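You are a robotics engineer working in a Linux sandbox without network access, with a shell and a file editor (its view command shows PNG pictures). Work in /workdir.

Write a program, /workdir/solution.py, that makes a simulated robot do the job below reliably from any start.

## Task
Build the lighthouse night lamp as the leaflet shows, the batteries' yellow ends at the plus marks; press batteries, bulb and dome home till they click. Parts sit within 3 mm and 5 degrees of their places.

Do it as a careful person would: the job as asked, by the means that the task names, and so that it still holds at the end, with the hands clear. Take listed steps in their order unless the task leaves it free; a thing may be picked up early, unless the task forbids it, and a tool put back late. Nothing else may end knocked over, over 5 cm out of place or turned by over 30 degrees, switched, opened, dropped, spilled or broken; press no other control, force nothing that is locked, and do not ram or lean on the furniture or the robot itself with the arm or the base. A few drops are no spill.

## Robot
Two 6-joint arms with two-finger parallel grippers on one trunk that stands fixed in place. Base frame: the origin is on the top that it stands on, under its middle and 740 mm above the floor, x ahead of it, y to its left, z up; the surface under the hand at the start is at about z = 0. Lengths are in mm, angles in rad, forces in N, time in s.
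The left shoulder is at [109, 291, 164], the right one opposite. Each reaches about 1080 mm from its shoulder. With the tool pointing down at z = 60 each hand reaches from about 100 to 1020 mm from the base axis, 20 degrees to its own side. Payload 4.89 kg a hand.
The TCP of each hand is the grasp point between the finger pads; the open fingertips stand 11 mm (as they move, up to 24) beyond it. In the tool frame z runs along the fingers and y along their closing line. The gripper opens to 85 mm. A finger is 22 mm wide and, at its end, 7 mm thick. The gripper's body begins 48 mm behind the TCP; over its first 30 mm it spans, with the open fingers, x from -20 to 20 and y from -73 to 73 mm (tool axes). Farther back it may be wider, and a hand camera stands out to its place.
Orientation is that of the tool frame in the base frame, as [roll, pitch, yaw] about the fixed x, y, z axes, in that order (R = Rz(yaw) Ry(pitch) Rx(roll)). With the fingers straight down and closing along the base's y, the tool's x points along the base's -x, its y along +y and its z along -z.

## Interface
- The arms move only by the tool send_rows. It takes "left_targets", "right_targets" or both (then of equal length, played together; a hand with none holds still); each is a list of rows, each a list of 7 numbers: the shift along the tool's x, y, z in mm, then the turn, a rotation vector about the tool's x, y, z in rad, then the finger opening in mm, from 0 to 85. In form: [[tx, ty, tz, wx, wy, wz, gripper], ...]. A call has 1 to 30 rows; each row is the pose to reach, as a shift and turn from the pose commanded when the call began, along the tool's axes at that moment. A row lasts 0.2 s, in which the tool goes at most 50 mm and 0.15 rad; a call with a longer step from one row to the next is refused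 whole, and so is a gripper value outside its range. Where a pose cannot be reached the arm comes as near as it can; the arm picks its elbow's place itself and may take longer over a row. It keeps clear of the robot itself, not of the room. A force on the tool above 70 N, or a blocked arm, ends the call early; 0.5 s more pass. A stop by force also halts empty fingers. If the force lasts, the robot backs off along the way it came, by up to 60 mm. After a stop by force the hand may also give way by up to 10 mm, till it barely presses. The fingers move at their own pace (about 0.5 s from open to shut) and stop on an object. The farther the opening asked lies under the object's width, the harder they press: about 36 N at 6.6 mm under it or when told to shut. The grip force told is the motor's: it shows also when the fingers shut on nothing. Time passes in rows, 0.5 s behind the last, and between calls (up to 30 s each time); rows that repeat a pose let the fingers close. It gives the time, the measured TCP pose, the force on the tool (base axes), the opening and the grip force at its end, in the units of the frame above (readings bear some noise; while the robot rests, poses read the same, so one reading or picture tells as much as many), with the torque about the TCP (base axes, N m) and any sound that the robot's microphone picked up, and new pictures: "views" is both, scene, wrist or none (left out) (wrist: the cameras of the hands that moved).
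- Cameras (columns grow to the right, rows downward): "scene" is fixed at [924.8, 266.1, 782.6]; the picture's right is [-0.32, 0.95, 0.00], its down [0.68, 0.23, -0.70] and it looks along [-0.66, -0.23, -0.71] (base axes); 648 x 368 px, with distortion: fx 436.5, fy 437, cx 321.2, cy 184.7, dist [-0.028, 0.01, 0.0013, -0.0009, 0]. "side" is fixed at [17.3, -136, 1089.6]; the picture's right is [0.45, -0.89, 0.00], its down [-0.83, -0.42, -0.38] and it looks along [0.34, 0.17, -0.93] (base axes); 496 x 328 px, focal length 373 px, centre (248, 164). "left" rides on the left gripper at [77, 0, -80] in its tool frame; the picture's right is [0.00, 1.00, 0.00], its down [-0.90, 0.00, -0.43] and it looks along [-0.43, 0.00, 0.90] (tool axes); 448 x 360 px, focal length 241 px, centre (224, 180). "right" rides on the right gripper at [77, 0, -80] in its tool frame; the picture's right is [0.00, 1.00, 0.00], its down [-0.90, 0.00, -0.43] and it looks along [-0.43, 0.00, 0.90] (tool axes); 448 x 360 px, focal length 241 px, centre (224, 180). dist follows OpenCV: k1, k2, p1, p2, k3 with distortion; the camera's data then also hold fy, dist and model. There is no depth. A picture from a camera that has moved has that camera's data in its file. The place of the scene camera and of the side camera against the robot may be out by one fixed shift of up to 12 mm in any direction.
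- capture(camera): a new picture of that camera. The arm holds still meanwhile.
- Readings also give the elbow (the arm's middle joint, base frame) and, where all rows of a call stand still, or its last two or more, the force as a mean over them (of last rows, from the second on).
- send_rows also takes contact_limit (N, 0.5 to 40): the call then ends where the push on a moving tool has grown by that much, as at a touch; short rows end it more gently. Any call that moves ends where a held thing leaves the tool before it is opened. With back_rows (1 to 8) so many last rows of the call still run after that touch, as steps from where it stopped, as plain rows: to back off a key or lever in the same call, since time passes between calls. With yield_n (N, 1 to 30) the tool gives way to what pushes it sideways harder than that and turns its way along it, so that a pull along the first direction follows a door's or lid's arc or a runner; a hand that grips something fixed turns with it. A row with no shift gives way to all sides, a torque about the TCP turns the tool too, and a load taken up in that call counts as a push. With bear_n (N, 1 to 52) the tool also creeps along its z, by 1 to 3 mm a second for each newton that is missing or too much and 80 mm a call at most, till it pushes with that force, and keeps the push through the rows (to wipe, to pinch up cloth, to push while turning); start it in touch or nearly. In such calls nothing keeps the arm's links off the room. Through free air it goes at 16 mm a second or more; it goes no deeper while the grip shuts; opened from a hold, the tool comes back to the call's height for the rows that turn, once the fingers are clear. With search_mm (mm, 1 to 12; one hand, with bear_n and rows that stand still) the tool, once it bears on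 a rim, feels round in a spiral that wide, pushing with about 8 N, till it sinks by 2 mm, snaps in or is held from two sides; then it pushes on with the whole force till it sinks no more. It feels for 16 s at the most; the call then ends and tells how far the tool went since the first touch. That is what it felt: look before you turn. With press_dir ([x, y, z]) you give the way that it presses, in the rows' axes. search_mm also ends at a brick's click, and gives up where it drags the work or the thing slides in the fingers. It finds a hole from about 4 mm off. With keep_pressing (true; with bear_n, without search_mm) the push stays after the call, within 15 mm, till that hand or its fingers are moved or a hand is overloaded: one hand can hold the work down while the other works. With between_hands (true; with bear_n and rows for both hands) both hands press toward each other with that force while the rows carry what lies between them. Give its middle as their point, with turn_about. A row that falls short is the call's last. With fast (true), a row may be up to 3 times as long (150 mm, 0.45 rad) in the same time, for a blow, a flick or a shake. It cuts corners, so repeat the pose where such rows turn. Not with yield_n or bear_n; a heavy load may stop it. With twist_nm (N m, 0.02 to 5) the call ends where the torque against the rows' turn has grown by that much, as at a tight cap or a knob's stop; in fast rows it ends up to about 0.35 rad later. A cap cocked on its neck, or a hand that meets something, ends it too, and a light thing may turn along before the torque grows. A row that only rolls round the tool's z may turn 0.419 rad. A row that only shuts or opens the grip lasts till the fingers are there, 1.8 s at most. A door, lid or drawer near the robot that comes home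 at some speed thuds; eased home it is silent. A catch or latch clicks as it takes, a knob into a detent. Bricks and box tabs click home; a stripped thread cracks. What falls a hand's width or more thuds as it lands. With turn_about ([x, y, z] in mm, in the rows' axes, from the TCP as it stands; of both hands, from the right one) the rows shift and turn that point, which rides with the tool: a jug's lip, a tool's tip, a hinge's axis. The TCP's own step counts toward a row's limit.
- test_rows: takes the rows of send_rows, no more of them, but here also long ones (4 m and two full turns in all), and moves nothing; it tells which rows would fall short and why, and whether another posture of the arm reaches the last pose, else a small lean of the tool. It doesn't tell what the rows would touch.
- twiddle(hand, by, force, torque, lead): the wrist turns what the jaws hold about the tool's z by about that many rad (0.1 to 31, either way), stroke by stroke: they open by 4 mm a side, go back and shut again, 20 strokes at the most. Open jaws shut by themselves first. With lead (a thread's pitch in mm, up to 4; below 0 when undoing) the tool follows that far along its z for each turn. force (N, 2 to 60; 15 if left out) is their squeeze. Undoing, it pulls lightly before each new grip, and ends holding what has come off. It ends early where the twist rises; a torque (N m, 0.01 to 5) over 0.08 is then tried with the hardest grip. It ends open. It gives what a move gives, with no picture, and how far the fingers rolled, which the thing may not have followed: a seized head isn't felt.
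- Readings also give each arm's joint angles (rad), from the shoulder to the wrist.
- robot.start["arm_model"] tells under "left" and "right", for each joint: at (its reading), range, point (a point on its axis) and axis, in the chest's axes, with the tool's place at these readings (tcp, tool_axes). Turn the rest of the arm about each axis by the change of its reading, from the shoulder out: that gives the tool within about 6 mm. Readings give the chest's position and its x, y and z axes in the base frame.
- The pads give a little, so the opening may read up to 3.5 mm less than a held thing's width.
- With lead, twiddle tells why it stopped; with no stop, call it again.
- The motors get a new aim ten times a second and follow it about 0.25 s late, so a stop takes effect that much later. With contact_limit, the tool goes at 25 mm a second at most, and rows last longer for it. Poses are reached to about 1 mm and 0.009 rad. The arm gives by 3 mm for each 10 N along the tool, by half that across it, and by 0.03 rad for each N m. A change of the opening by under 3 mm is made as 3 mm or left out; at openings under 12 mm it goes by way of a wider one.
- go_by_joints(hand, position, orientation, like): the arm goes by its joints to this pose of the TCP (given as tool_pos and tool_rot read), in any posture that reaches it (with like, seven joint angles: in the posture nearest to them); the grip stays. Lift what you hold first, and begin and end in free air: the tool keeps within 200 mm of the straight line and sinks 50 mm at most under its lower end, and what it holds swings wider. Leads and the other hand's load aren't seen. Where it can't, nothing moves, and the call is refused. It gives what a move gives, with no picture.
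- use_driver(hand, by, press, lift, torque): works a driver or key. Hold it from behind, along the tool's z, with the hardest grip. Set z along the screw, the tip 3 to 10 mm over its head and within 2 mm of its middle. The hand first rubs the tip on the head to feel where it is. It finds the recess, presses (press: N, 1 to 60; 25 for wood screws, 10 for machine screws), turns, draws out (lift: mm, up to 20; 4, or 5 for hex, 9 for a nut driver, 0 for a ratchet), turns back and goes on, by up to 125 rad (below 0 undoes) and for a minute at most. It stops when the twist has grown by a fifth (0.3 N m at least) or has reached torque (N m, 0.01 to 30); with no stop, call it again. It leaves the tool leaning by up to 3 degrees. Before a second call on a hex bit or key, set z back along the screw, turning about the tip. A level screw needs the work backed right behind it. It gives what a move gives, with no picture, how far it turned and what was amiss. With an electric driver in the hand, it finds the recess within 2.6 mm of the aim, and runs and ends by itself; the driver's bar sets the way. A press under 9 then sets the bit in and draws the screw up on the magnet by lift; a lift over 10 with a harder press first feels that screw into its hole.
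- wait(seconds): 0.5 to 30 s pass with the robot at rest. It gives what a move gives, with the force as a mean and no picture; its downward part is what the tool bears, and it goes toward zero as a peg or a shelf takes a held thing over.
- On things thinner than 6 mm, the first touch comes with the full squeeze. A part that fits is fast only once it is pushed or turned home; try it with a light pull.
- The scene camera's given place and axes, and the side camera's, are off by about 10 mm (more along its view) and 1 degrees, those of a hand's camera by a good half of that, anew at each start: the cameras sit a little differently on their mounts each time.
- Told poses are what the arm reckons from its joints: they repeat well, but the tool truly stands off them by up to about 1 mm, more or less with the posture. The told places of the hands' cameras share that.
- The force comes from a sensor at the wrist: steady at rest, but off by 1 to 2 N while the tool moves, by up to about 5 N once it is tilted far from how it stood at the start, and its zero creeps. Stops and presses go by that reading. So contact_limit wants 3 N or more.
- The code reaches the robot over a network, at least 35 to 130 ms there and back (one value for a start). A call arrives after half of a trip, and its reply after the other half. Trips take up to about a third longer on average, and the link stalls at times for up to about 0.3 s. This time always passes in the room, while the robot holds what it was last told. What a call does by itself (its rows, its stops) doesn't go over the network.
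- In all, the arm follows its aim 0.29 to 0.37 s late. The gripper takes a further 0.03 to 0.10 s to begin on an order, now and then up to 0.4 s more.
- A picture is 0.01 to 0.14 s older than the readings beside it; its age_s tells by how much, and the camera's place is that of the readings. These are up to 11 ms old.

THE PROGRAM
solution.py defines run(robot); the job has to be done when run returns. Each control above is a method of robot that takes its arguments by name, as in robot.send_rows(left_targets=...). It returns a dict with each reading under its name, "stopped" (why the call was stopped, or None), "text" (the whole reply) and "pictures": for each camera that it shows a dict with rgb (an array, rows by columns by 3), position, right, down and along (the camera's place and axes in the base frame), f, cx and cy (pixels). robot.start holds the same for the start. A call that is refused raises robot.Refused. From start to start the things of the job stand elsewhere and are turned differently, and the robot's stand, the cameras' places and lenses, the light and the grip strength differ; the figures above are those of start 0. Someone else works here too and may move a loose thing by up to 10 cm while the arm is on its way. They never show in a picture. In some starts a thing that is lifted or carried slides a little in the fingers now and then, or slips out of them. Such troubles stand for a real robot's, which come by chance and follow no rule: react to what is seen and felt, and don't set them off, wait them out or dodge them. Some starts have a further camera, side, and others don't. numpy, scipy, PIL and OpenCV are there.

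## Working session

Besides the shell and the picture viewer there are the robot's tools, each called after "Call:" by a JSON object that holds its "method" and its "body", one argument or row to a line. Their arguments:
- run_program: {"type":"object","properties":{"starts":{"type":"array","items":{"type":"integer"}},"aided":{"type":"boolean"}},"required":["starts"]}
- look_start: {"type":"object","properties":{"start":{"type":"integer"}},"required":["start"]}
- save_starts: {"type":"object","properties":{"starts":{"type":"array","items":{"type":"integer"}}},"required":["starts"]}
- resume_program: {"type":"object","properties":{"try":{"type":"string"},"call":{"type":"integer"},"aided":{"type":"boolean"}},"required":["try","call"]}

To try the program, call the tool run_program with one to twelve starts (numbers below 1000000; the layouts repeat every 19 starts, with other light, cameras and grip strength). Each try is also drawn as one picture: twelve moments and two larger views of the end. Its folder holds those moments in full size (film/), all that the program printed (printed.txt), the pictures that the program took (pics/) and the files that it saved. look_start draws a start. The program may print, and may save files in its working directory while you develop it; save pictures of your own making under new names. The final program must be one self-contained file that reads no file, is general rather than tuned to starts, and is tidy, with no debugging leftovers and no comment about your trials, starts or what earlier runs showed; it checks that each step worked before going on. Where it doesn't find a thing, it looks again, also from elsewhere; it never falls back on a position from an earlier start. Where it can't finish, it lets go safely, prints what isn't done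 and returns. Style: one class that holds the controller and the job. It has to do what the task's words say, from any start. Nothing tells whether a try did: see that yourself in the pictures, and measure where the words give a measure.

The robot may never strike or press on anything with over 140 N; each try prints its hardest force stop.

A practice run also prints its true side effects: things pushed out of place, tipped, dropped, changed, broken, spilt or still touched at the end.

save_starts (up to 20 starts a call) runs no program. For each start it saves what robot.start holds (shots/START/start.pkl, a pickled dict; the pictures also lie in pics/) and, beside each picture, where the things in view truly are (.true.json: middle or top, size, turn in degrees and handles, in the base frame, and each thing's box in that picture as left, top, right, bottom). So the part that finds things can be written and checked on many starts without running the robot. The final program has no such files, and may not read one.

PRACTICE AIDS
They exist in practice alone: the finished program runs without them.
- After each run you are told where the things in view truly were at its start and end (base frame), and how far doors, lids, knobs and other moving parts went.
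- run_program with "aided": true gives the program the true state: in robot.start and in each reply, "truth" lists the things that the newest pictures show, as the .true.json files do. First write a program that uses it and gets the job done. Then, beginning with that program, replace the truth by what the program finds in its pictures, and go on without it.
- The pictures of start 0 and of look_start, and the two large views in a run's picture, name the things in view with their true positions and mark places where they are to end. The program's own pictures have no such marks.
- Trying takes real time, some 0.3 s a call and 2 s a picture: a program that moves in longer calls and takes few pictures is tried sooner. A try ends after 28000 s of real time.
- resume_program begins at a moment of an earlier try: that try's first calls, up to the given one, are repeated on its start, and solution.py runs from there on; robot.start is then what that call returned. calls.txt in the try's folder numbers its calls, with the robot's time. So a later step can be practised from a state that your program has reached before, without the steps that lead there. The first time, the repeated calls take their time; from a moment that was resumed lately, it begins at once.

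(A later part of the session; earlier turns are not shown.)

View /workdir/v/a.png

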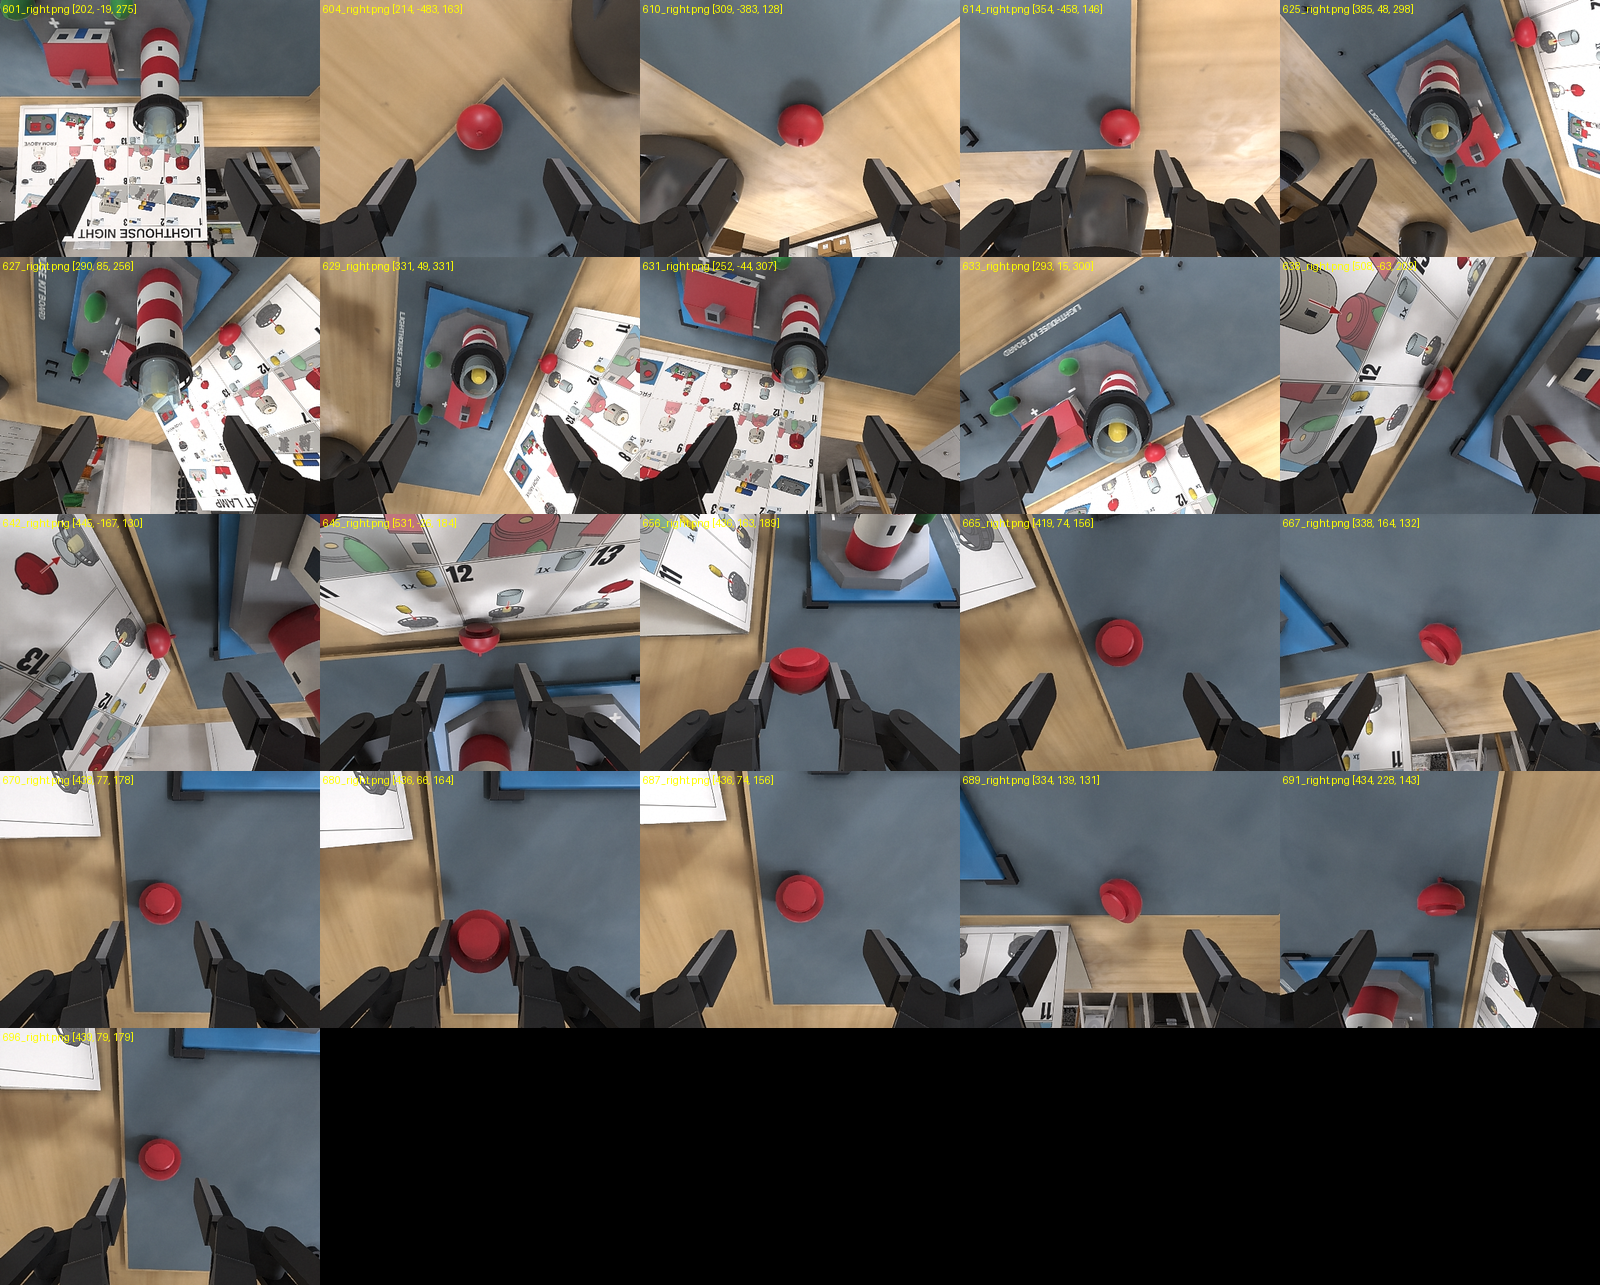

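```bash
cd /workdir; cat src/48_grips.py; cat src/35_kit.py; sed -n 540,600p runs/031_start530/calls.txt | tr '\n' ';'
```

```text
# ---------------------------------------------------------------------------- ways to hold things

STEEPEST = 63 * DEG
SPINS = [turn(Z * angle * DEG) for angle in range(0, 360, 15)]


def levelled(kind, frame):
    """A pose of a round part, spun about its axis so that its y is level."""
    if kind.folds not in (0, 4) or abs(frame[2, 2]) > (0.9 if kind.folds else 0.9999):
        return frame
    return frame @ turn(Z * np.arctan2(frame[2, 1], frame[2, 0]))


def alike(kind, frame):
    """All poses in which a part looks as it does in this one."""
    return [levelled(kind, frame) @ spin for spin in (SPINS[::len(SPINS) // kind.folds] if kind.folds else SPINS)]


def awkwardness(tool):
    """A cost for a tool that leans or closes askew; infinite if it leans too far."""
    lean = np.arccos(np.clip(-tool[2, 2], -1, 1))
    return np.inf if lean > STEEPEST or abs(tool[2, 1]) > 0.35 else (lean / 0.6) ** 2 + 0.5 * lean + 6 * abs(tool[2, 1])


def grips_on(kind, frame, skews):
    """Ways to take a part as it lies, each with the tool's pose in the part's frame (local) and a cost.

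    With a skew the fingers come down turned by that angle, and their closing turns the part square to them.
    """
    for number, (height, width, line) in enumerate(kind.grips[:1] if any(skews) else kind.grips):
        for closing in [spin[:3, 1] for spin in SPINS] if line is None else (line, -line):
            for tilt in np.arange(0, 360, 15) * DEG:
                along = carry(turn(closing * tilt), X if closing[2] else -Z)
                axes = pose(np.column_stack([np.cross(closing, along), closing, along]))
                cost = awkwardness(frame @ axes) + (1.0 if line is Z else 0.15 * number)
                lean = (frame @ axes)[2, 0]
                for inset, skew in itertools.product((11, 8.5, 7, 5.5, 4), skews) if np.isfinite(cost) else ():
                    # A leaning finger reaches lowest with one corner of its pad.
                    corner = np.sign(lean) * (PAD_HALF_WIDTH - inset) * (abs(lean) > 0.2)
                    span = width * np.cos(skew) + min(kind.size[2], 2 * PAD_HALF_WIDTH + width) * abs(np.sin(skew))
                    for aside in {0, corner, *((6.5, -6.5) if inset < 6 else ())}:
                        yield Record(local=shift(0, 0, height) @ axes @ shift(aside, 0, inset - fingertip(width)), width=width,
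                                     span=span, skew=skew, cost=cost + 0.08 * (11 - inset) + 0.06 * abs(aside) + abs(skew))


def grip_pose(kind, frame, grip):
    """Where the tool has to be for a grip on a part."""
    middle = carry(frame, kind.centre)
    return shift(*middle) @ turn(Z * grip.skew) @ shift(*-middle) @ frame @ grip.local


# ---------------------------------------------------------------------------- the kit
# A part's frame lies in the middle of its underside. The base's frame has the trees at -y and the plus marks at +x.

HOUSE_AT, TOWER_AT, PEGS = (40.0, 16.0), (-64.0, 14.0), ((-22.0, -52.2), (91.0, -52.2))
BOARD_TOP, ISLAND_TOP = 9.0, 20.0
SHORE = ((-54.3, 71.9), (74.9, 69.1), (108.6, 28.9), (111.9, -47.8), (87.9, -71.1), (-18.0, -73.7), (-78.9, -56.3),
         (-106.1, -18.4), (-100.3, 48.2))
HOLDER_AT, HOLDER_SEAT = (-345.0, -100.0), 2.8


def island():
    """The base with its battery holder, as a shape and as solids."""
    middle = shift(*HOUSE_AT, 0)
    shore = [(x, y, ISLAND_TOP) for x, y in SHORE]
    pieces = [slab("blue", (-125, 125), (-85, 85), (0, 6.4)),
              piece("grey", shore + [(1.068 * x, 1.062 * y, 6.4) for x, y in SHORE]),
              piece("grey", shore + [(x, y, z + 0.1) for x, y, z in shore], clear=True),
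              lathe("grey", [(24.1, 20), (24.1, 24.2)], TOWER_AT), disc("grey", 23.5, 25.7, TOWER_AT),
              disc("yellow", 4.6, 25.8, TOWER_AT)]
    solids = [block((-125, -85, 0), (125, 85, 6.4)), block((-112, -76, 0), (117, 76, 20)), drum(24.2, 20, 26, *TOWER_AT)]
    for peg in PEGS:
        pieces += [lathe("grey", [(2.6, 20), (2.6, 27.6)], peg), disc("grey", 2.6, 27.6, peg)]
        solids.append(drum(2.6, 20, 28, *peg))
    for s, t in itertools.product((1, -1), repeat=2):
        pieces.append(slab("white", (30.2 * s, 43.6 * s), (34.9 * t, 39.1 * t), (19.9, 20.1), middle))
        walls = [((15.4 * s, 20.8 * s), (15.5 * t + 8 * u, 15.5 * t + 10.2 * u), (20, 30.8)) for u in (1, -1)]
        walls.append(((29.8 * s, 33.3 * s), (19.2 * t, 26.3 * t), (20, 25.4)))
        if s > 0:
            pieces.append(slab("white", (34.8, 39), (30.3 * t, 43.7 * t), (19.9, 20.1), middle))
        if t > 0:
            walls.append(((25.8 * s, 28.9 * s), (-22.7, 22.7), (20, 32.8)))
        pieces += [slab("black", *wall, middle) for wall in walls]
        solids += placed(middle, [block(np.min(wall, 1), np.max(wall, 1)) for wall in walls])
    return shape_of(pieces), solids


def kind_of(name, pieces, solids, places, grips, tips, folds=0, depth=6.0, catch=0.0, centre=None, usual=(0,)):
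    """A kind of part.

    places: where it belongs on the base. grips: (height, width, closing line or None for any).
    tips: the turns, in degrees, that lay it into its other poses of rest. folds: how often it
    looks the same in a turn (0 if always). depth: how far it sinks into its seat.
    catch: how much of that it has to be pressed, till it clicks.
    """
    shape = shape_of(pieces)
    centre = shape.middle if centre is None else centre * Z
    rests = [turn(np.array(tip) * DEG) @ shift(*-centre) for tip in [0 * Z, *tips]]
    return Record(name=name, shape=shape, colour=pieces[0].colour, solids=solids, places=places, grips=grips, folds=folds,
                  rests=[shift(0, 0, -carry(rest, shape.points)[:, 2].min()) @ rest for rest in rests], depth=depth,
                  catch=catch, centre=centre, usual=usual, skin=skin(solids, 5.0), size=np.ptp(shape.points, axis=0))


def ring(name, colour, radius, level):
    pieces = [lathe(colour, [(radius, 0), (radius - 2, 29.8)]), disc(colour, radius - 2, 29.8),
              lathe(colour, [(radius - 6.2, 29.8), (radius - 6.2, 34.8), (radius - 7.6, 36)]),
              disc(colour, radius - 7.6, 36), disc("yellow", 4.9, 36.1)]
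    if colour == "white":
        pieces += [slab("black", (-2.2, 2.2), (radius - 1.7, radius - 0.7), (12.4, 20), turn(Z * k * np.pi / 2))
                   for k in range(4)]
    return kind_of(name, pieces, [drum(radius, 0, 15), drum(radius - 1, 15, 30), drum(radius - 6, 30, 36)],
                   [shift(*TOWER_AT, ISLAND_TOP + 30 * level)], [(15, 2 * radius - 1, None)], [94 * Y, 180 * Y],
                   4 * (colour == "white"))


def kit():
    """The kinds of parts in the leaflet's order."""
    house = [slab("white", (-37, 37), (-30, 30), (0, 39.9)),
             slab("white", (-33.6, 33.6), (-26.6, 26.6), (39.8, 39.9), clear=True, hollow=True)]
    for side in (np.eye(4), turn(Z * np.pi)):
        house += [slab("blue", (-6.1, 6.1), (30, 30.4), (0.1, 25.3), side),
                  slab("black", (37, 37.4), (-6.6, 6.6), (16, 27.2), side)]
        house += [slab("black", (14.3 * s, 27.5 * s), (30, 30.4), (16, 27.2), side) for s in (1, -1)]
    gable = ((-32.6, 6.3), (32.6, 6.3), (-32.6, 7.3), (32.6, 7.3), (0, 27))
    roof = [piece("red", [(x, y, z) for x in (-40, 40) for y, z in gable]), slab("grey", (-8, 8), (-7, 7), (15, 45.8)),
            slab("black", (-3.8, 3.8), (-3.8, 3.8), (45.8, 46)), slab("red", (-33, 33), (-26, 26), (0, 6.3), faint=True)]
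    slopes = [block((-40, -half, 0), (40, half, top)) for half, top in ((32.6, 12), (24, 17), (16, 22), (8, 27))]
    crown = [(8.6, 11.1), (10.7, 15), (11.2, 21), (11.7, 28), (11.1, 36), (9.0, 44), (5.4, 50), (2.3, 55.6)]
    gallery = [lathe("black", [(27.6, 8.5), (27.6, 12)]), lathe("black", [(20.8, 0), (21, 8.5)]),
               lathe("black", [(27.9, 19.6), (27.9, 20.8)], clear=True), disc("black", 25, 19.8, clear=True, hollow=True),
               lathe("black", [(13.2, 12), (13.2, 15.6)]), disc("black", 13.2, 16.6), disc("black", 4.6, 16.7)]
    tube = [lathe("glass", [(16.5, 0), (16.5, 31.8)], clear=True), disc("glass", 16.5, 31.8, clear=True, faint=True)]
    tube += [disc("glass", 13.4, z, clear=True, hollow=True, faint=True) for z in (0.1, 31.8)]
    dome = [lathe("red", [(19.2, 4.6), (19.5, 9), (19, 13), (17, 17), (12.3, 21), (4, 24.5)]),
            lathe("red", [(12.6, 0), (12.6, 4.6)]), lathe("red", [(1.7, 22), (1.7, 31.2)])]
    bulb = [lathe("yellow", [(6.95, 5.2), (6.95, 17.8), (6.2, 20.7), (4.9, 22.7), (2.9, 24.4)]),
            lathe("grey", [(3.6, 0), (4, 1.2), (4, 5.2)])]
    cell = [lathe("blue", [(6.8, 0.5), (6.8, 32.9)]), lathe("yellow", [(7.1, 32.9), (7.1, 48.4)])]
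    cradles = [shift(HOUSE_AT[0] - 25, HOUSE_AT[1] + y, 31) @ turn(Y * np.pi / 2) for y in (15.5, -15.5)]
    top = ISLAND_TOP + 120
    return [
        kind_of("battery", cell, [drum(7, 0, 50)], cradles, [(25, 14, None), (25, 50, Z)], [90 * Y, 180 * Y],
                depth=8.8, catch=4.8, centre=25, usual=[1]),
        kind_of("house", house, [block((-37, -30, 0), (37, 30, 40))], [shift(*HOUSE_AT, ISLAND_TOP)],
                [(24, 60, Y), (24, 74, X)], [90 * X, 90 * Y, 180 * Y], 2, 5.5),
        kind_of("roof", roof, slopes + [block((-8, -7, 20), (8, 7, 46))], [shift(*HOUSE_AT, ISLAND_TOP + 34)],
                [(39, 14, Y), (39, 16, X)], [90 * Y, 124 * X], 2, centre=13),
        kind_of("tree", [lathe("green", crown), lathe("brown", [(6.6, 0), (6.6, 11.1)])],
                [drum(6.6, 0, 11), drum(11.7, 11, 44), drum(8, 44, 56)], [shift(*peg, ISLAND_TOP) for peg in PEGS],
                [(29, 23.5, None), (28, 56, Z)], [90 * Y], depth=8.0, usual=[0, 1]),
        ring("widest ring", "red", 29, 0), ring("second widest ring", "white", 27, 1),
        ring("second narrowest ring", "red", 25, 2), ring("narrowest ring", "white", 23, 3),
        kind_of("gallery", gallery, [drum(21, 0, 8.5), drum(27.6, 8.5, 12), drum(13.2, 12, 16.6), drum(28, 12, 21, bore=25)],
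                [shift(*TOWER_AT, top)], [(13, 55.5, None)], [90 * Y, 180 * Y], centre=9),
        kind_of("bulb", bulb, [drum(4, 0, 5), drum(7, 5, 25)], [shift(*TOWER_AT, top + 12.4)],
                [(14, 14, None), (16.5, 14, None), (19, 14, None), (11, 14, None), (12.4, 25, Z)],
                [90 * Y], depth=4.6, catch=2.2, centre=13.5, usual=[0, 1]),
        kind_of("tube", tube, [drum(16.5, 0, 32)], [shift(*TOWER_AT, top + 12)],
                [(19, 33, None), (23, 33, None), (10, 33, None)], [90 * Y, 180 * Y], depth=4.6, usual=[0, 1]),
        kind_of("dome", dome, [drum(12.6, 0, 5), drum(19.5, 5, 18), drum(13, 18, 25), drum(2, 25, 32)],
                [shift(*TOWER_AT, top + 39.2)], [(10, 39, None)], [137 * Y], depth=4.8, catch=1.5, centre=12)]


BASE_SHAPE, BASE_SOLIDS = island()
KIT = kit()
BOARD_SOLIDS = [block((-390, -140, -BOARD_TOP), (390, 140, 0)), block((-132, -92, 0), (132, 92, 7)),
                drum(9, 0, 8, *HOLDER_AT), drum(3, 0, 8, -235, -100), drum(3, 0, 8, -170, -100)]
BOARD_SOLIDS += [block((x - 2.5, y - 10.5, 0), (x + 2.5, y + 10.5, 15)) for x in (177, 213) for y in (-57, -105)]
# Past the table's right edge stands a wall with a fire extinguisher.
ROOM_SOLIDS = [block((600, 225, -700), (1600, 600, 1500)), block((610, 50, -700), (1000, 260, 130))]
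HOLDER_SHAPE = shape_of([lathe("grey", [(9, 0), (9, 8)]), disc("grey", 9, 8), disc("black", 4.3, 8.1)])
LEAFLET_SOLIDS = [block((-4, -214, -30), (150, 214, 300))]
BOARD_SHAPE = shape_of([slab("grey", (x, x + 65), (y, y + 70), (-1, 0))
                        for x in range(-390, 390, 65) for y in range(-140, 140, 70)])
LEAFLET_SHAPE = shape_of([slab("white", (0, 2), (y, y + 70), (z, z + 74.25))
                          for y in range(-210, 210, 70) for z in np.arange(4) * 74.25])
FOOTINGS = {"roof": "house", "second widest ring": "widest ring", "second narrowest ring": "second widest ring",
            "narrowest ring": "second narrowest ring", "gallery": "narrowest ring", "bulb": "gallery", "tube": "gallery",
            "dome": "gallery"}
540 951.3 s send_rows;541 954.8 s send_rows;542 956.2 s send_rows;543 958.0 s send_rows;544 959.1 s send_rows;545 962.1 s send_rows;546 963.7 s send_rows;547 964.7 s send_rows;548 965.0 s test_rows;549 968.5 s send_rows;550 969.5 s send_rows;551 969.7 s test_rows;552 971.0 s send_rows;553 976.2 s send_rows;554 978.0 s send_rows;555 979.0 s send_rows;556 985.6 s send_rows;557 985.8 s test_rows;558 988.2 s send_rows;559 989.2 s send_rows;560 989.4 s test_rows;561 990.6 s send_rows;562 993.2 s send_rows;563 995.3 s send_rows;564 997.2 s send_rows;565 1000.9 s send_rows;566 1002.3 s send_rows;567 1004.1 s send_rows;568 1008.1 s send_rows;569 1009.7 s send_rows;570 1010.7 s send_rows;571 1015.0 s send_rows;572 1016.1 s send_rows;573 1018.0 s send_rows;574 1019.1 s send_rows;575 1022.6 s send_rows;576 1023.6 s send_rows;577 1026.5 s send_rows;578 1027.5 s send_rows;579 1029.1 s send_rows;580 1034.1 s send_rows;581 1035.3 s send_rows;582 1036.3 s send_rows;583 1037.5 s send_rows;584 1040.1 s send_rows;585 1041.1 s send_rows;586 1042.2 s send_rows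;587 1050.7 s send_rows;588 1054.5 s send_rows;589 1055.5 s send_rows;590 1055.7 s test_rows;591 1056.8 s send_rows;592 1059.4 s send_rows;593 1060.4 s send_rows;594 1061.5 s send_rows;595 1062.5 s send_rows;596 1064.6 s send_rows;597 1066.4 s send_rows;598 1067.7 s send_rows;599 1071.4 s send_rows;600 1072.4 s send_rows;
```

```bash
cd /workdir; cat src/20_robot.py; cat src/60_motion.py
```

```text
# ---------------------------------------------------------------------------- the robot

SIDES = ("left", "right")
OTHER = {"left": "right", "right": "left"}
MIRROR = {"left": np.array([1.0, -1.0, 1.0]), "right": np.ones(3)}
SHOULDER = np.array([60.0, -420.0, 164.0])
UPPER_ARM, FOREARM, WRIST, OFFSET, TOOL = 425.0, 392.0, 100.0, 134.0, 242.0
JOINT_LOW = np.array([-2.8, -1.55, 0.22, -1.05, 0.4, -2.92])
JOINT_HIGH = np.array([2.8, 1.85, 2.75, 4.65, 2.74, 2.92])
PARKED = np.array([1.35, -0.3, 1.1, 0.8, np.pi / 2, 0.8])
OPEN = 85.0
PAD_HALF_WIDTH = 11.0

# Each link is a string of balls between two stations of the arm: (from, to, count, radius).
LINKS = ((0, 1, 5, 61), (2, 3, 12, 52), (4, 5, 5, 60), (5, 6, 13, 44), (7, 8, 6, 43), (9, 10, 5, 43), (11, 12, 5, 42))
LINK_OF = np.repeat(np.arange(len(LINKS)), [link[2] for link in LINKS])
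ARM_RADII = np.array([float(LINKS[k][3]) for k in LINK_OF])
MAST = np.vstack([beads((0, 0, 10), (0, 0, 50), 3, 54), beads((-95, 0, 95), (62, 0, 95), 9, 30),
                  beads((0, 0, 100), (-175, 0, 790), 30, 27), beads((-170, 0, 830), (-90, 0, 830), 3, 80)])
COLUMN = {side: placed(pose(place=SHOULDER * MIRROR[side] * [1, 1, 0]), [drum(76, 0, 80), drum(60, 80, 228)])
          for side in SIDES}


def arm_at(side, joints):
    """The tool's poses and the centres of the arm's balls, for rows of six joint angles."""
    pan, lift, elbow, wrist, lean, roll = np.atleast_2d(joints).T[..., None]
    ahead, aside = np.cos(pan) * X + np.sin(pan) * Y, np.cos(pan) * Y - np.sin(pan) * X

    def tipped(angle):
        return ahead * np.sin(angle) + Z * np.cos(angle)

    pitch = lift + elbow - wrist
    forward = tipped(pitch + np.pi / 2)
    knee = SHOULDER + UPPER_ARM * tipped(lift)
    end = knee + FOREARM * tipped(lift + elbow)
    centre = end + OFFSET * aside + WRIST * forward
    along = aside * np.cos(lean) - tipped(pitch) * np.sin(lean)
    across = -forward * np.cos(roll) - np.cross(along, forward) * np.sin(roll)
    stations = [SHOULDER + 30 * aside, SHOULDER + 150 * aside, SHOULDER + 138 * aside, knee + 138 * aside,
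                knee + 150 * aside, knee + 7 * aside, end + 7 * aside, end - 10 * aside, end + OFFSET * aside,
                end + OFFSET * aside - 20 * forward, centre, centre - 20 * along, centre + 105 * along]
    balls = np.concatenate([np.linspace(stations[a], stations[b], n, axis=1) for a, b, n, _ in LINKS], 1)
    flip = MIRROR[side]
    tools = np.tile(np.eye(4), (len(pan), 1, 1))
    tools[:, :3] = np.stack([across * flip, np.cross(along * flip, across * flip), along * flip,
                             (centre + TOOL * along) * flip], -1)
    return tools, balls * flip


def joints_for(side, tool):
    """The joint angles that reach a pose with the elbow up, or None."""
    across, _, along, place = tool[:3].T * MIRROR[side]
    centre = place - TOOL * along - SHOULDER
    spread = np.hypot(centre[0], centre[1])
    if spread < OFFSET + 35:
        return None
    pan = np.arctan2(centre[1], centre[0]) - np.arcsin(OFFSET / spread)
    ahead, aside = heading(pan), heading(pan + np.pi / 2)
    pitch = np.arctan2(-along @ ahead, -along[2])
    forward = ahead * np.cos(pitch) - Z * np.sin(pitch)
    end = centre - WRIST * forward
    bend = ((end @ ahead) ** 2 + end[2] ** 2 - UPPER_ARM ** 2 - FOREARM ** 2) / (2 * UPPER_ARM * FOREARM)
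    if abs(bend) >= 1:
        return None
    elbow = np.arccos(bend)
    lift = np.arctan2(end @ ahead, end[2]) - np.arctan2(FOREARM * np.sin(elbow), UPPER_ARM + FOREARM * bend)
    roll = np.arctan2(across @ np.cross(forward, along), -across @ forward)
    joints = np.array([pan, lift, elbow, lift + elbow - pitch, np.arccos(np.clip(along @ aside, -1, 1)), roll])
    return joints if np.all(joints >= JOINT_LOW) and np.all(joints <= JOINT_HIGH) else None


def fingertip(opening):
    """How far the fingertips stand beyond the TCP; they advance as they shut."""
    return 11 + 0.925 * (np.sqrt(57.15 ** 2 - (opening / 2 - 4.9) ** 2) - 43.04)


@lru_cache(maxsize=64)
def hand_balls(opening):
    """The gripper with its camera as balls in the tool frame."""
    tip, y = fingertip(opening), opening / 2
    joint = (0, 56 + opening / 9, -59 - 0.31 * opening)
    finger = [beads((-9, y + d, tip - 2), (9, y + d, tip - 2), 4, 2) for d in (2, 5)]
    finger += [beads((x, y + 6, tip - 11), (x, y + 6, tip - 35), 4, 6) for x in (-6, 0, 6)]
    finger += [beads((x, y + 9, tip - 45), (x, 13, -75), 5, 8) for x in (-11, 11)]
    finger += [beads((x, y + 17, tip - 46), (x, y + 25, tip - 49), 2, 9) for x in (-5, 5)]
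    finger = np.vstack(finger + [beads((0, y + 25, tip - 58), joint, 4, 11)])
    body = [beads((0, -20, -68), (0, 20, -68), 3, 20), beads((0, -26, -90), (0, 26, -90), 2, 22),
            beads((0, 0, -122), (0, 0, -140), 2, 42), beads((-45, -12, -96), (-45, 12, -96), 2, 21),
            beads((79, -8, -97), (79, 8, -97), 2, 21), beads((45, 0, -115), (60, 0, -108), 2, 12)]
    return np.vstack([finger, finger * [1, -1, 1, 1]] + body)


def guard_balls(opening):
    """The balls round its hand that the robot keeps off its own body."""
    knuckle, tip = 33.5 + 0.3 * opening, opening / 2 + 1.5
    return np.array([(0, knuckle, -62, 42), (0, -knuckle, -62, 42), (0, tip, 0, 35), (0, -tip, 0, 35),
                     (70, 0, -105, 48), (-24, 0, -102, 54)])


def clearance(side, joints, opening, scene, load=np.zeros((0, 4))):
    """For rows of joint angles: the gap to the things, and the room beyond what the robot keeps from itself."""
    tools, arm = arm_at(side, joints)
    guard, balls = guard_balls(opening), np.vstack([hand_balls(opening), load])
    hand = np.vstack([guard, balls])
    points = np.concatenate([arm, hand[:, :3] @ tools[:, :3, :3].transpose(0, 2, 1) + tools[:, None, :3, 3]], 1)
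    radii = np.concatenate([ARM_RADII, hand[:, 3]])
    link = np.concatenate([LINK_OF, np.full(len(guard), len(LINKS)), np.full(len(balls), len(LINKS) + 1)])
    real, outline = link != len(LINKS), link <= len(LINKS)
    kept = radii + np.where(link < len(LINKS), 22, 0)

    def to_solid(solid, chosen, sizes):
        return (distance_to(solid, points[:, chosen]) - sizes[chosen]).min(1)

    def to_balls(others, chosen, sizes):
        gaps = (cdist(points[:, chosen].reshape(-1, 3), others[:, :3]) - others[:, 3]).min(1)
        return (gaps.reshape(len(points), -1) - sizes[chosen]).min(1)

    things = [(points[:, real, 2] - radii[real]).min(1), to_balls(np.vstack([MAST, scene.arm]), real, radii) - 4]
    things += [to_solid(solid, real & (link >= 3), radii) for solid in COLUMN["left"] + COLUMN["right"]]
    reach = cdist(points.reshape(-1, 3), [s.frame[:3, 3] for s in scene.solids]) - np.tile(radii, len(points))[:, None]
    things += [to_solid(solid, real, radii) for solid, nearest in zip(scene.solids, reach.min(0))
               if nearest - np.linalg.norm(solid.half) < 25]
    own = [to_solid(solid, outline & (link >= 3), kept) for solid in COLUMN["left"] + COLUMN["right"]]
    own += [to_balls(MAST, link <= 4, kept) - 3, to_balls(scene.arm, outline, kept)]
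    for inner, outer in ((link <= 1, outline & (link >= 5)), (link == 3, link == len(LINKS))):
        apart = np.linalg.norm(points[:, inner, None] - points[:, None, outer], axis=-1)
        own.append((apart - radii[inner, None] - kept[outer]).min((1, 2)))
    return np.column_stack([np.min(things, 0), np.min(own, 0)])


def between(a, b, step=0.02):
    """Joint angles along the straight way from a to b, both included."""
    weight = np.array([1, 1, 1, 0.5, 0.5, 0.25])
    return np.linspace(a, b, int(np.abs((b - a) * weight).max() / step) + 2)


def grow_path(start, goal, passable):
    """A way between two postures by random trees from both ends, or None."""
    rng = np.random.default_rng(len(start))
    low = np.maximum(np.minimum(start, goal) - 0.7, JOINT_LOW)
    high = np.minimum(np.maximum(start, goal) + 0.7, JOINT_HIGH)
    trees = [[[start]], [[goal]]]
    for count in range(400):
        aim = rng.uniform(low, high)
        growing, waiting = trees[count % 2], trees[1 - count % 2]
        branch = min(growing, key=lambda b: np.linalg.norm(b[-1] - aim))
        node = branch[-1] + unit(aim - branch[-1]) * rng.uniform(0.1, 0.6)
        if not passable(branch[-1], node):
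            continue
        growing.append(branch + [node])
        facing = min(waiting, key=lambda b: np.linalg.norm(b[-1] - node))
        if passable(node, facing[-1]):
            path = growing[-1] + facing[::-1]
            path = path[::-1] if count % 2 else path
            short = [0]
            while short[-1] < len(path) - 1:
                k = short[-1]
                short.append(next(j for j in range(len(path) - 1, k, -1) if j == k + 1 or passable(path[k], path[j])))
            return [path[k] for k in short]
    return None


def viewpoint(target, distance, azimuth, elevation):
    """The pose of a camera that looks at a point, with the fingers on the far side."""
    along = -np.cos(elevation) * heading(azimuth) - np.sin(elevation) * Z
    right = heading(azimuth - np.pi / 2)
    return pose(np.column_stack([right, np.cross(along, right), along]), target - distance * along)
    # ------------------------------------------------------------------------ moving

    def tool(self, side):
        angles = Rotation.from_euler("xyz", self.reading[side + "_tool_rot"])
        return pose(angles.as_matrix(), self.reading[side + "_tool_pos"])

    def joints(self, side):
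        return np.delete(self.reading[side + "_joint angles"], 2)

    def width(self, side):
        return self.reading[side + "_gripper_width"]

    def rows(self, side, poses):
        """Poses of the base frame as rows; the turns run on past a half turn."""
        now, rows, last = self.tool(side), [], np.zeros(3)
        for goal in poses:
            spin = turn_between(now, goal)
            last = min(spin, spin - 2 * np.pi * unit(spin), key=lambda v: np.linalg.norm(v - last))
            rows.append([*carry(inverse(now), goal[:3, 3]).tolist(), *last.tolist(), self.opening[side]])
        return {side + "_targets": rows}

    def send(self, side, poses, opening=None, **options):
        """Plays poses as the rows of one call; gives the reason if it was stopped."""
        if opening is not None:
            self.opening[side] = float(np.clip(opening, 0, OPEN))
        try:
            self.reading = self.robot.send_rows(**self.rows(side, poses), **options)
        except self.robot.Refused as refusal:
            self.say('REFUSED', refusal) #DEV
            return str(refusal)
        self.heard_click |= bool(re.search(r"heard:.*(snap|click)", self.reading["text"]))
        self.dev_call(side, options) #DEV
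        return self.reading["stopped"]

    def in_reach(self, side, poses):
        """Asks the robot whether it would follow these poses."""
        try:
            answer = self.robot.test_rows(**self.rows(side, poses))["text"]
        except self.robot.Refused:
            return True
        if "fall short" in answer: self.dev_short(side, poses, answer) #DEV
        return "fall short" not in answer

    def play(self, side, poses, stride=42.0, **options):
        """Follows a fine string of poses in rows as long as allowed; gives the reason if it was stopped."""
        rows, last = [], self.tool(side)
        for here, then in zip(poses, list(poses[1:]) + [None]):
            if then is None or np.linalg.norm(then[:3, 3] - last[:3, 3]) > stride \
                    or np.linalg.norm(turn_between(last, then)) > 0.13:
                rows.append(here)
                last = here
        for first in range(0, len(rows), 22):
            batch = rows[first:first + 22]
            stopped = self.send(side, batch, **options)
            if stopped:
                return stopped
            miss = inverse(self.tool(side)) @ batch[-1]
            if np.linalg.norm(miss[:3, 3]) > 7 or np.trace(miss[:3, :3]) < 1 + 2 * np.cos(0.02):
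                return "fell short"
        return None

    def line(self, side, goal, stride=25.0, **options):
        return self.play(side, glide(self.tool(side), goal, min(stride / 3, 4.0))[1:], stride, **options)

    def trim(self, side, goal):
        """Takes out what a move has left of its error."""
        for _ in range(3):
            now = self.tool(side)
            if np.linalg.norm(now[:3, 3] - goal[:3, 3]) < 0.45:
                break
            self.send(side, [pose(now[:3, :3], goal[:3, 3])])

    def set_fingers(self, side, opening):
        self.send(side, [self.tool(side)] * 2, opening)

    def body_balls(self, side):
        """The whole of one arm as balls in the base frame."""
        tools, arm = arm_at(side, self.joints(side))
        hand = np.vstack([hand_balls(self.width(side)), self.load(side)])
        return np.vstack([np.column_stack([arm[0], ARM_RADII]), np.column_stack([carry(tools[0], hand[:, :3]), hand[:, 3]])])

    def scene(self, side, without=None, parked=True):
        """What one arm must keep clear of, with the other arm where it parks or where it is."""
        other = OTHER[side]
        if parked:
            tools, arm = arm_at(other, PARKED)
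            hand = beads(carry(tools[0], (0, 0, -120)), tools[0][:3, 3], 3, 100)
            balls = np.vstack([np.column_stack([arm[0], ARM_RADII]), hand])
        else:
            balls = self.body_balls(other)
        return Record(solids=self.obstacles(without), arm=balls)

    def route(self, side, goal, scene, spare):
        """Postures that lead to the goal posture with room to spare, or None."""
        start, opening, load = self.joints(side), self.width(side), self.load(side)
        room = np.minimum([14, spare], clearance(side, [start, goal], opening, scene, load).min(0) - 1.5)

        def passable(a, b):
            way = between(a, b)
            return all(np.all(clearance(side, way[k::4], opening, scene, load) >= room) for k in (2, 0, 1, 3) if len(way) > k)

        if passable(start, goal):
            return [start, goal]
        ends = arm_at(side, [start, goal])[0]
        for height in (130, 190, 260, 340, 430):
            for back in (0, 70):
                vias = []
                for end in ends:
                    place = (end @ shift(0, 0, -back))[:3, 3]
                    vias.append(joints_for(side, pose(end[:3, :3], (place[0], place[1], max(place[2], height)))))
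                for chosen in (vias[:1], vias[1:], vias):
                    path = [start, *chosen, goal]
                    if all(q is not None for q in chosen) and all(passable(a, b) for a, b in zip(path, path[1:])):
                        return path
        return grow_path(start, goal, passable)

    def travel(self, side, goal):
        """Takes an arm to a posture through free air; tells whether it got there."""
        if goal is not PARKED:
            self.park(OTHER[side])
        scene = self.scene(side, parked=False)
        for spare in (4, 25):
            path = self.route(side, goal, scene, spare)
            if path is None:
                continue
            legs = [between(a, b, 0.005) for a, b in zip(path, path[1:]) if np.abs(a - b).max() > 0.004]
            if legs and clearance(side, np.vstack(legs)[::12], self.width(side), scene)[:, 1].min() < 25:
                marks = np.vstack([leg[np.linspace(0, len(leg) - 1, 28 // len(legs) + 1).astype(int)[1:]] for leg in legs])
                if not self.in_reach(side, arm_at(side, marks)[0]):
                    continue
            for leg in legs:
                stopped = self.play(side, arm_at(side, leg)[0][1:])
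                if stopped:
                    if re.search("force|blocked", stopped):
                        self.recoil(side, leg)
                    return False
            return np.abs(self.joints(side) - goal).max() < 0.04
        self.say('  no route', side, self.joints(side).round(2), goal.round(2)) #DEV
        return False

    def recoil(self, side, leg):
        """Goes back along a way on which the arm has met something."""
        here = np.abs(leg - self.joints(side)).max(1).argmin()
        self.play(side, arm_at(side, leg[max(0, here - 70):here + 1][::-1])[0], 20)
        self.bumps += 1
        if self.bumps > 2:
            raise RuntimeError("the arms keep meeting something that the cameras have not shown")

    def park(self, side):
        if np.abs(self.joints(side) - PARKED).max() > 0.04 and not any(self.travel(side, PARKED) for _ in range(3)):
            raise RuntimeError(f"the {side} arm cannot get out of the way")

    def effort(self, side, joints):
        """A measure of how long it takes to get to a posture."""
        way = np.abs(joints - self.joints(side)) * [1, 1, 1, 0.6, 0.6, 0.35]
        return way.max() + 0.8 * (np.abs(self.joints(OTHER[side]) - PARKED).max() > 0.04)

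    def vantages(self, target, distance, elevation, sides=SIDES, azimuth=None, unlike=(), without=None, screens=True):
        """Postures from which a hand's camera has a free sight of a point, the best first."""
        found = []
        for side, far, tilt, around in itertools.product(sides, (1, 1.25, 1.6), (0, 12, -12, 25, -25), range(0, 360, 15)):
            if not 25 * DEG <= elevation + tilt * DEG <= 91 * DEG:
                continue
            camera = viewpoint(target, distance * far, around * DEG, elevation + tilt * DEG)
            joints = joints_for(side, camera @ inverse(self.lens[side]))
            if joints is not None:
                cost = 0.5 * self.effort(side, joints) + 3 * (far - 1) + abs(tilt) / 35
                cost += sum(4 * max(0.0, 0.8 - angle_between(camera[:3, 2], view.camera[:3, 2])) for view in unlike)
                cost += 0 if azimuth is None else 2 * abs(wrap(around * DEG - azimuth))
                found.append((cost, side, joints, camera[:3, 3]))
        scenes = {side: self.scene(side) for side in sides}
        walls = COLUMN["left"] + COLUMN["right"]
        if screens:
            walls = walls + [solid for solid in self.obstacles(without) if top_of(solid) > target[2] + 8]
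        share = np.linspace(0.12, 0.95, 25)
        for room in (14, 2):
            for _, side, joints, eye in sorted(found, key=lambda f: f[0]):
                gaps = clearance(side, joints, OPEN, scenes[side])[0]
                if gaps[0] >= 15 and gaps[1] >= room and not self.is_shunned(side, arm_at(side, joints)[0][0]):
                    sight, spread = target + share[:, None] * (eye - target), 20 * (1 - share)
                    balls = np.vstack([MAST, np.column_stack([arm_at(side, joints)[1][0], ARM_RADII])])
                    if np.all((cdist(sight, balls[:, :3]) - balls[:, 3]).min(1) > spread) \
                            and all(np.all(distance_to(solid, sight) > 0.6 * spread) for solid in walls):
                        yield side, joints

    def is_shunned(self, side, tool):
        """Whether a pose is much like one that the arm could not get to."""
        return any(np.linalg.norm(tool[:3, 3] - bad[:3, 3]) < 45 and np.linalg.norm(turn_between(tool, bad)) < 0.33
                   for other, bad in self.shunned if other == side)

    def look_at(self, target, distance, elevation, **wishes):
        """Takes a picture of a point; None if no hand can get a sight of it."""
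        choices = (choice for more in ({}, {"screens": False})
                   for choice in self.vantages(np.array(target, float), distance, elevation, **{**wishes, **more}))
        for side, joints in itertools.islice(choices, 12):
            if self.travel(side, joints):
                if self.width(side) < OPEN - 5:
                    self.set_fingers(side, OPEN)
                return self.picture(side)
            self.shunned.append((side, arm_at(side, joints)[0][0]))
        return None
```

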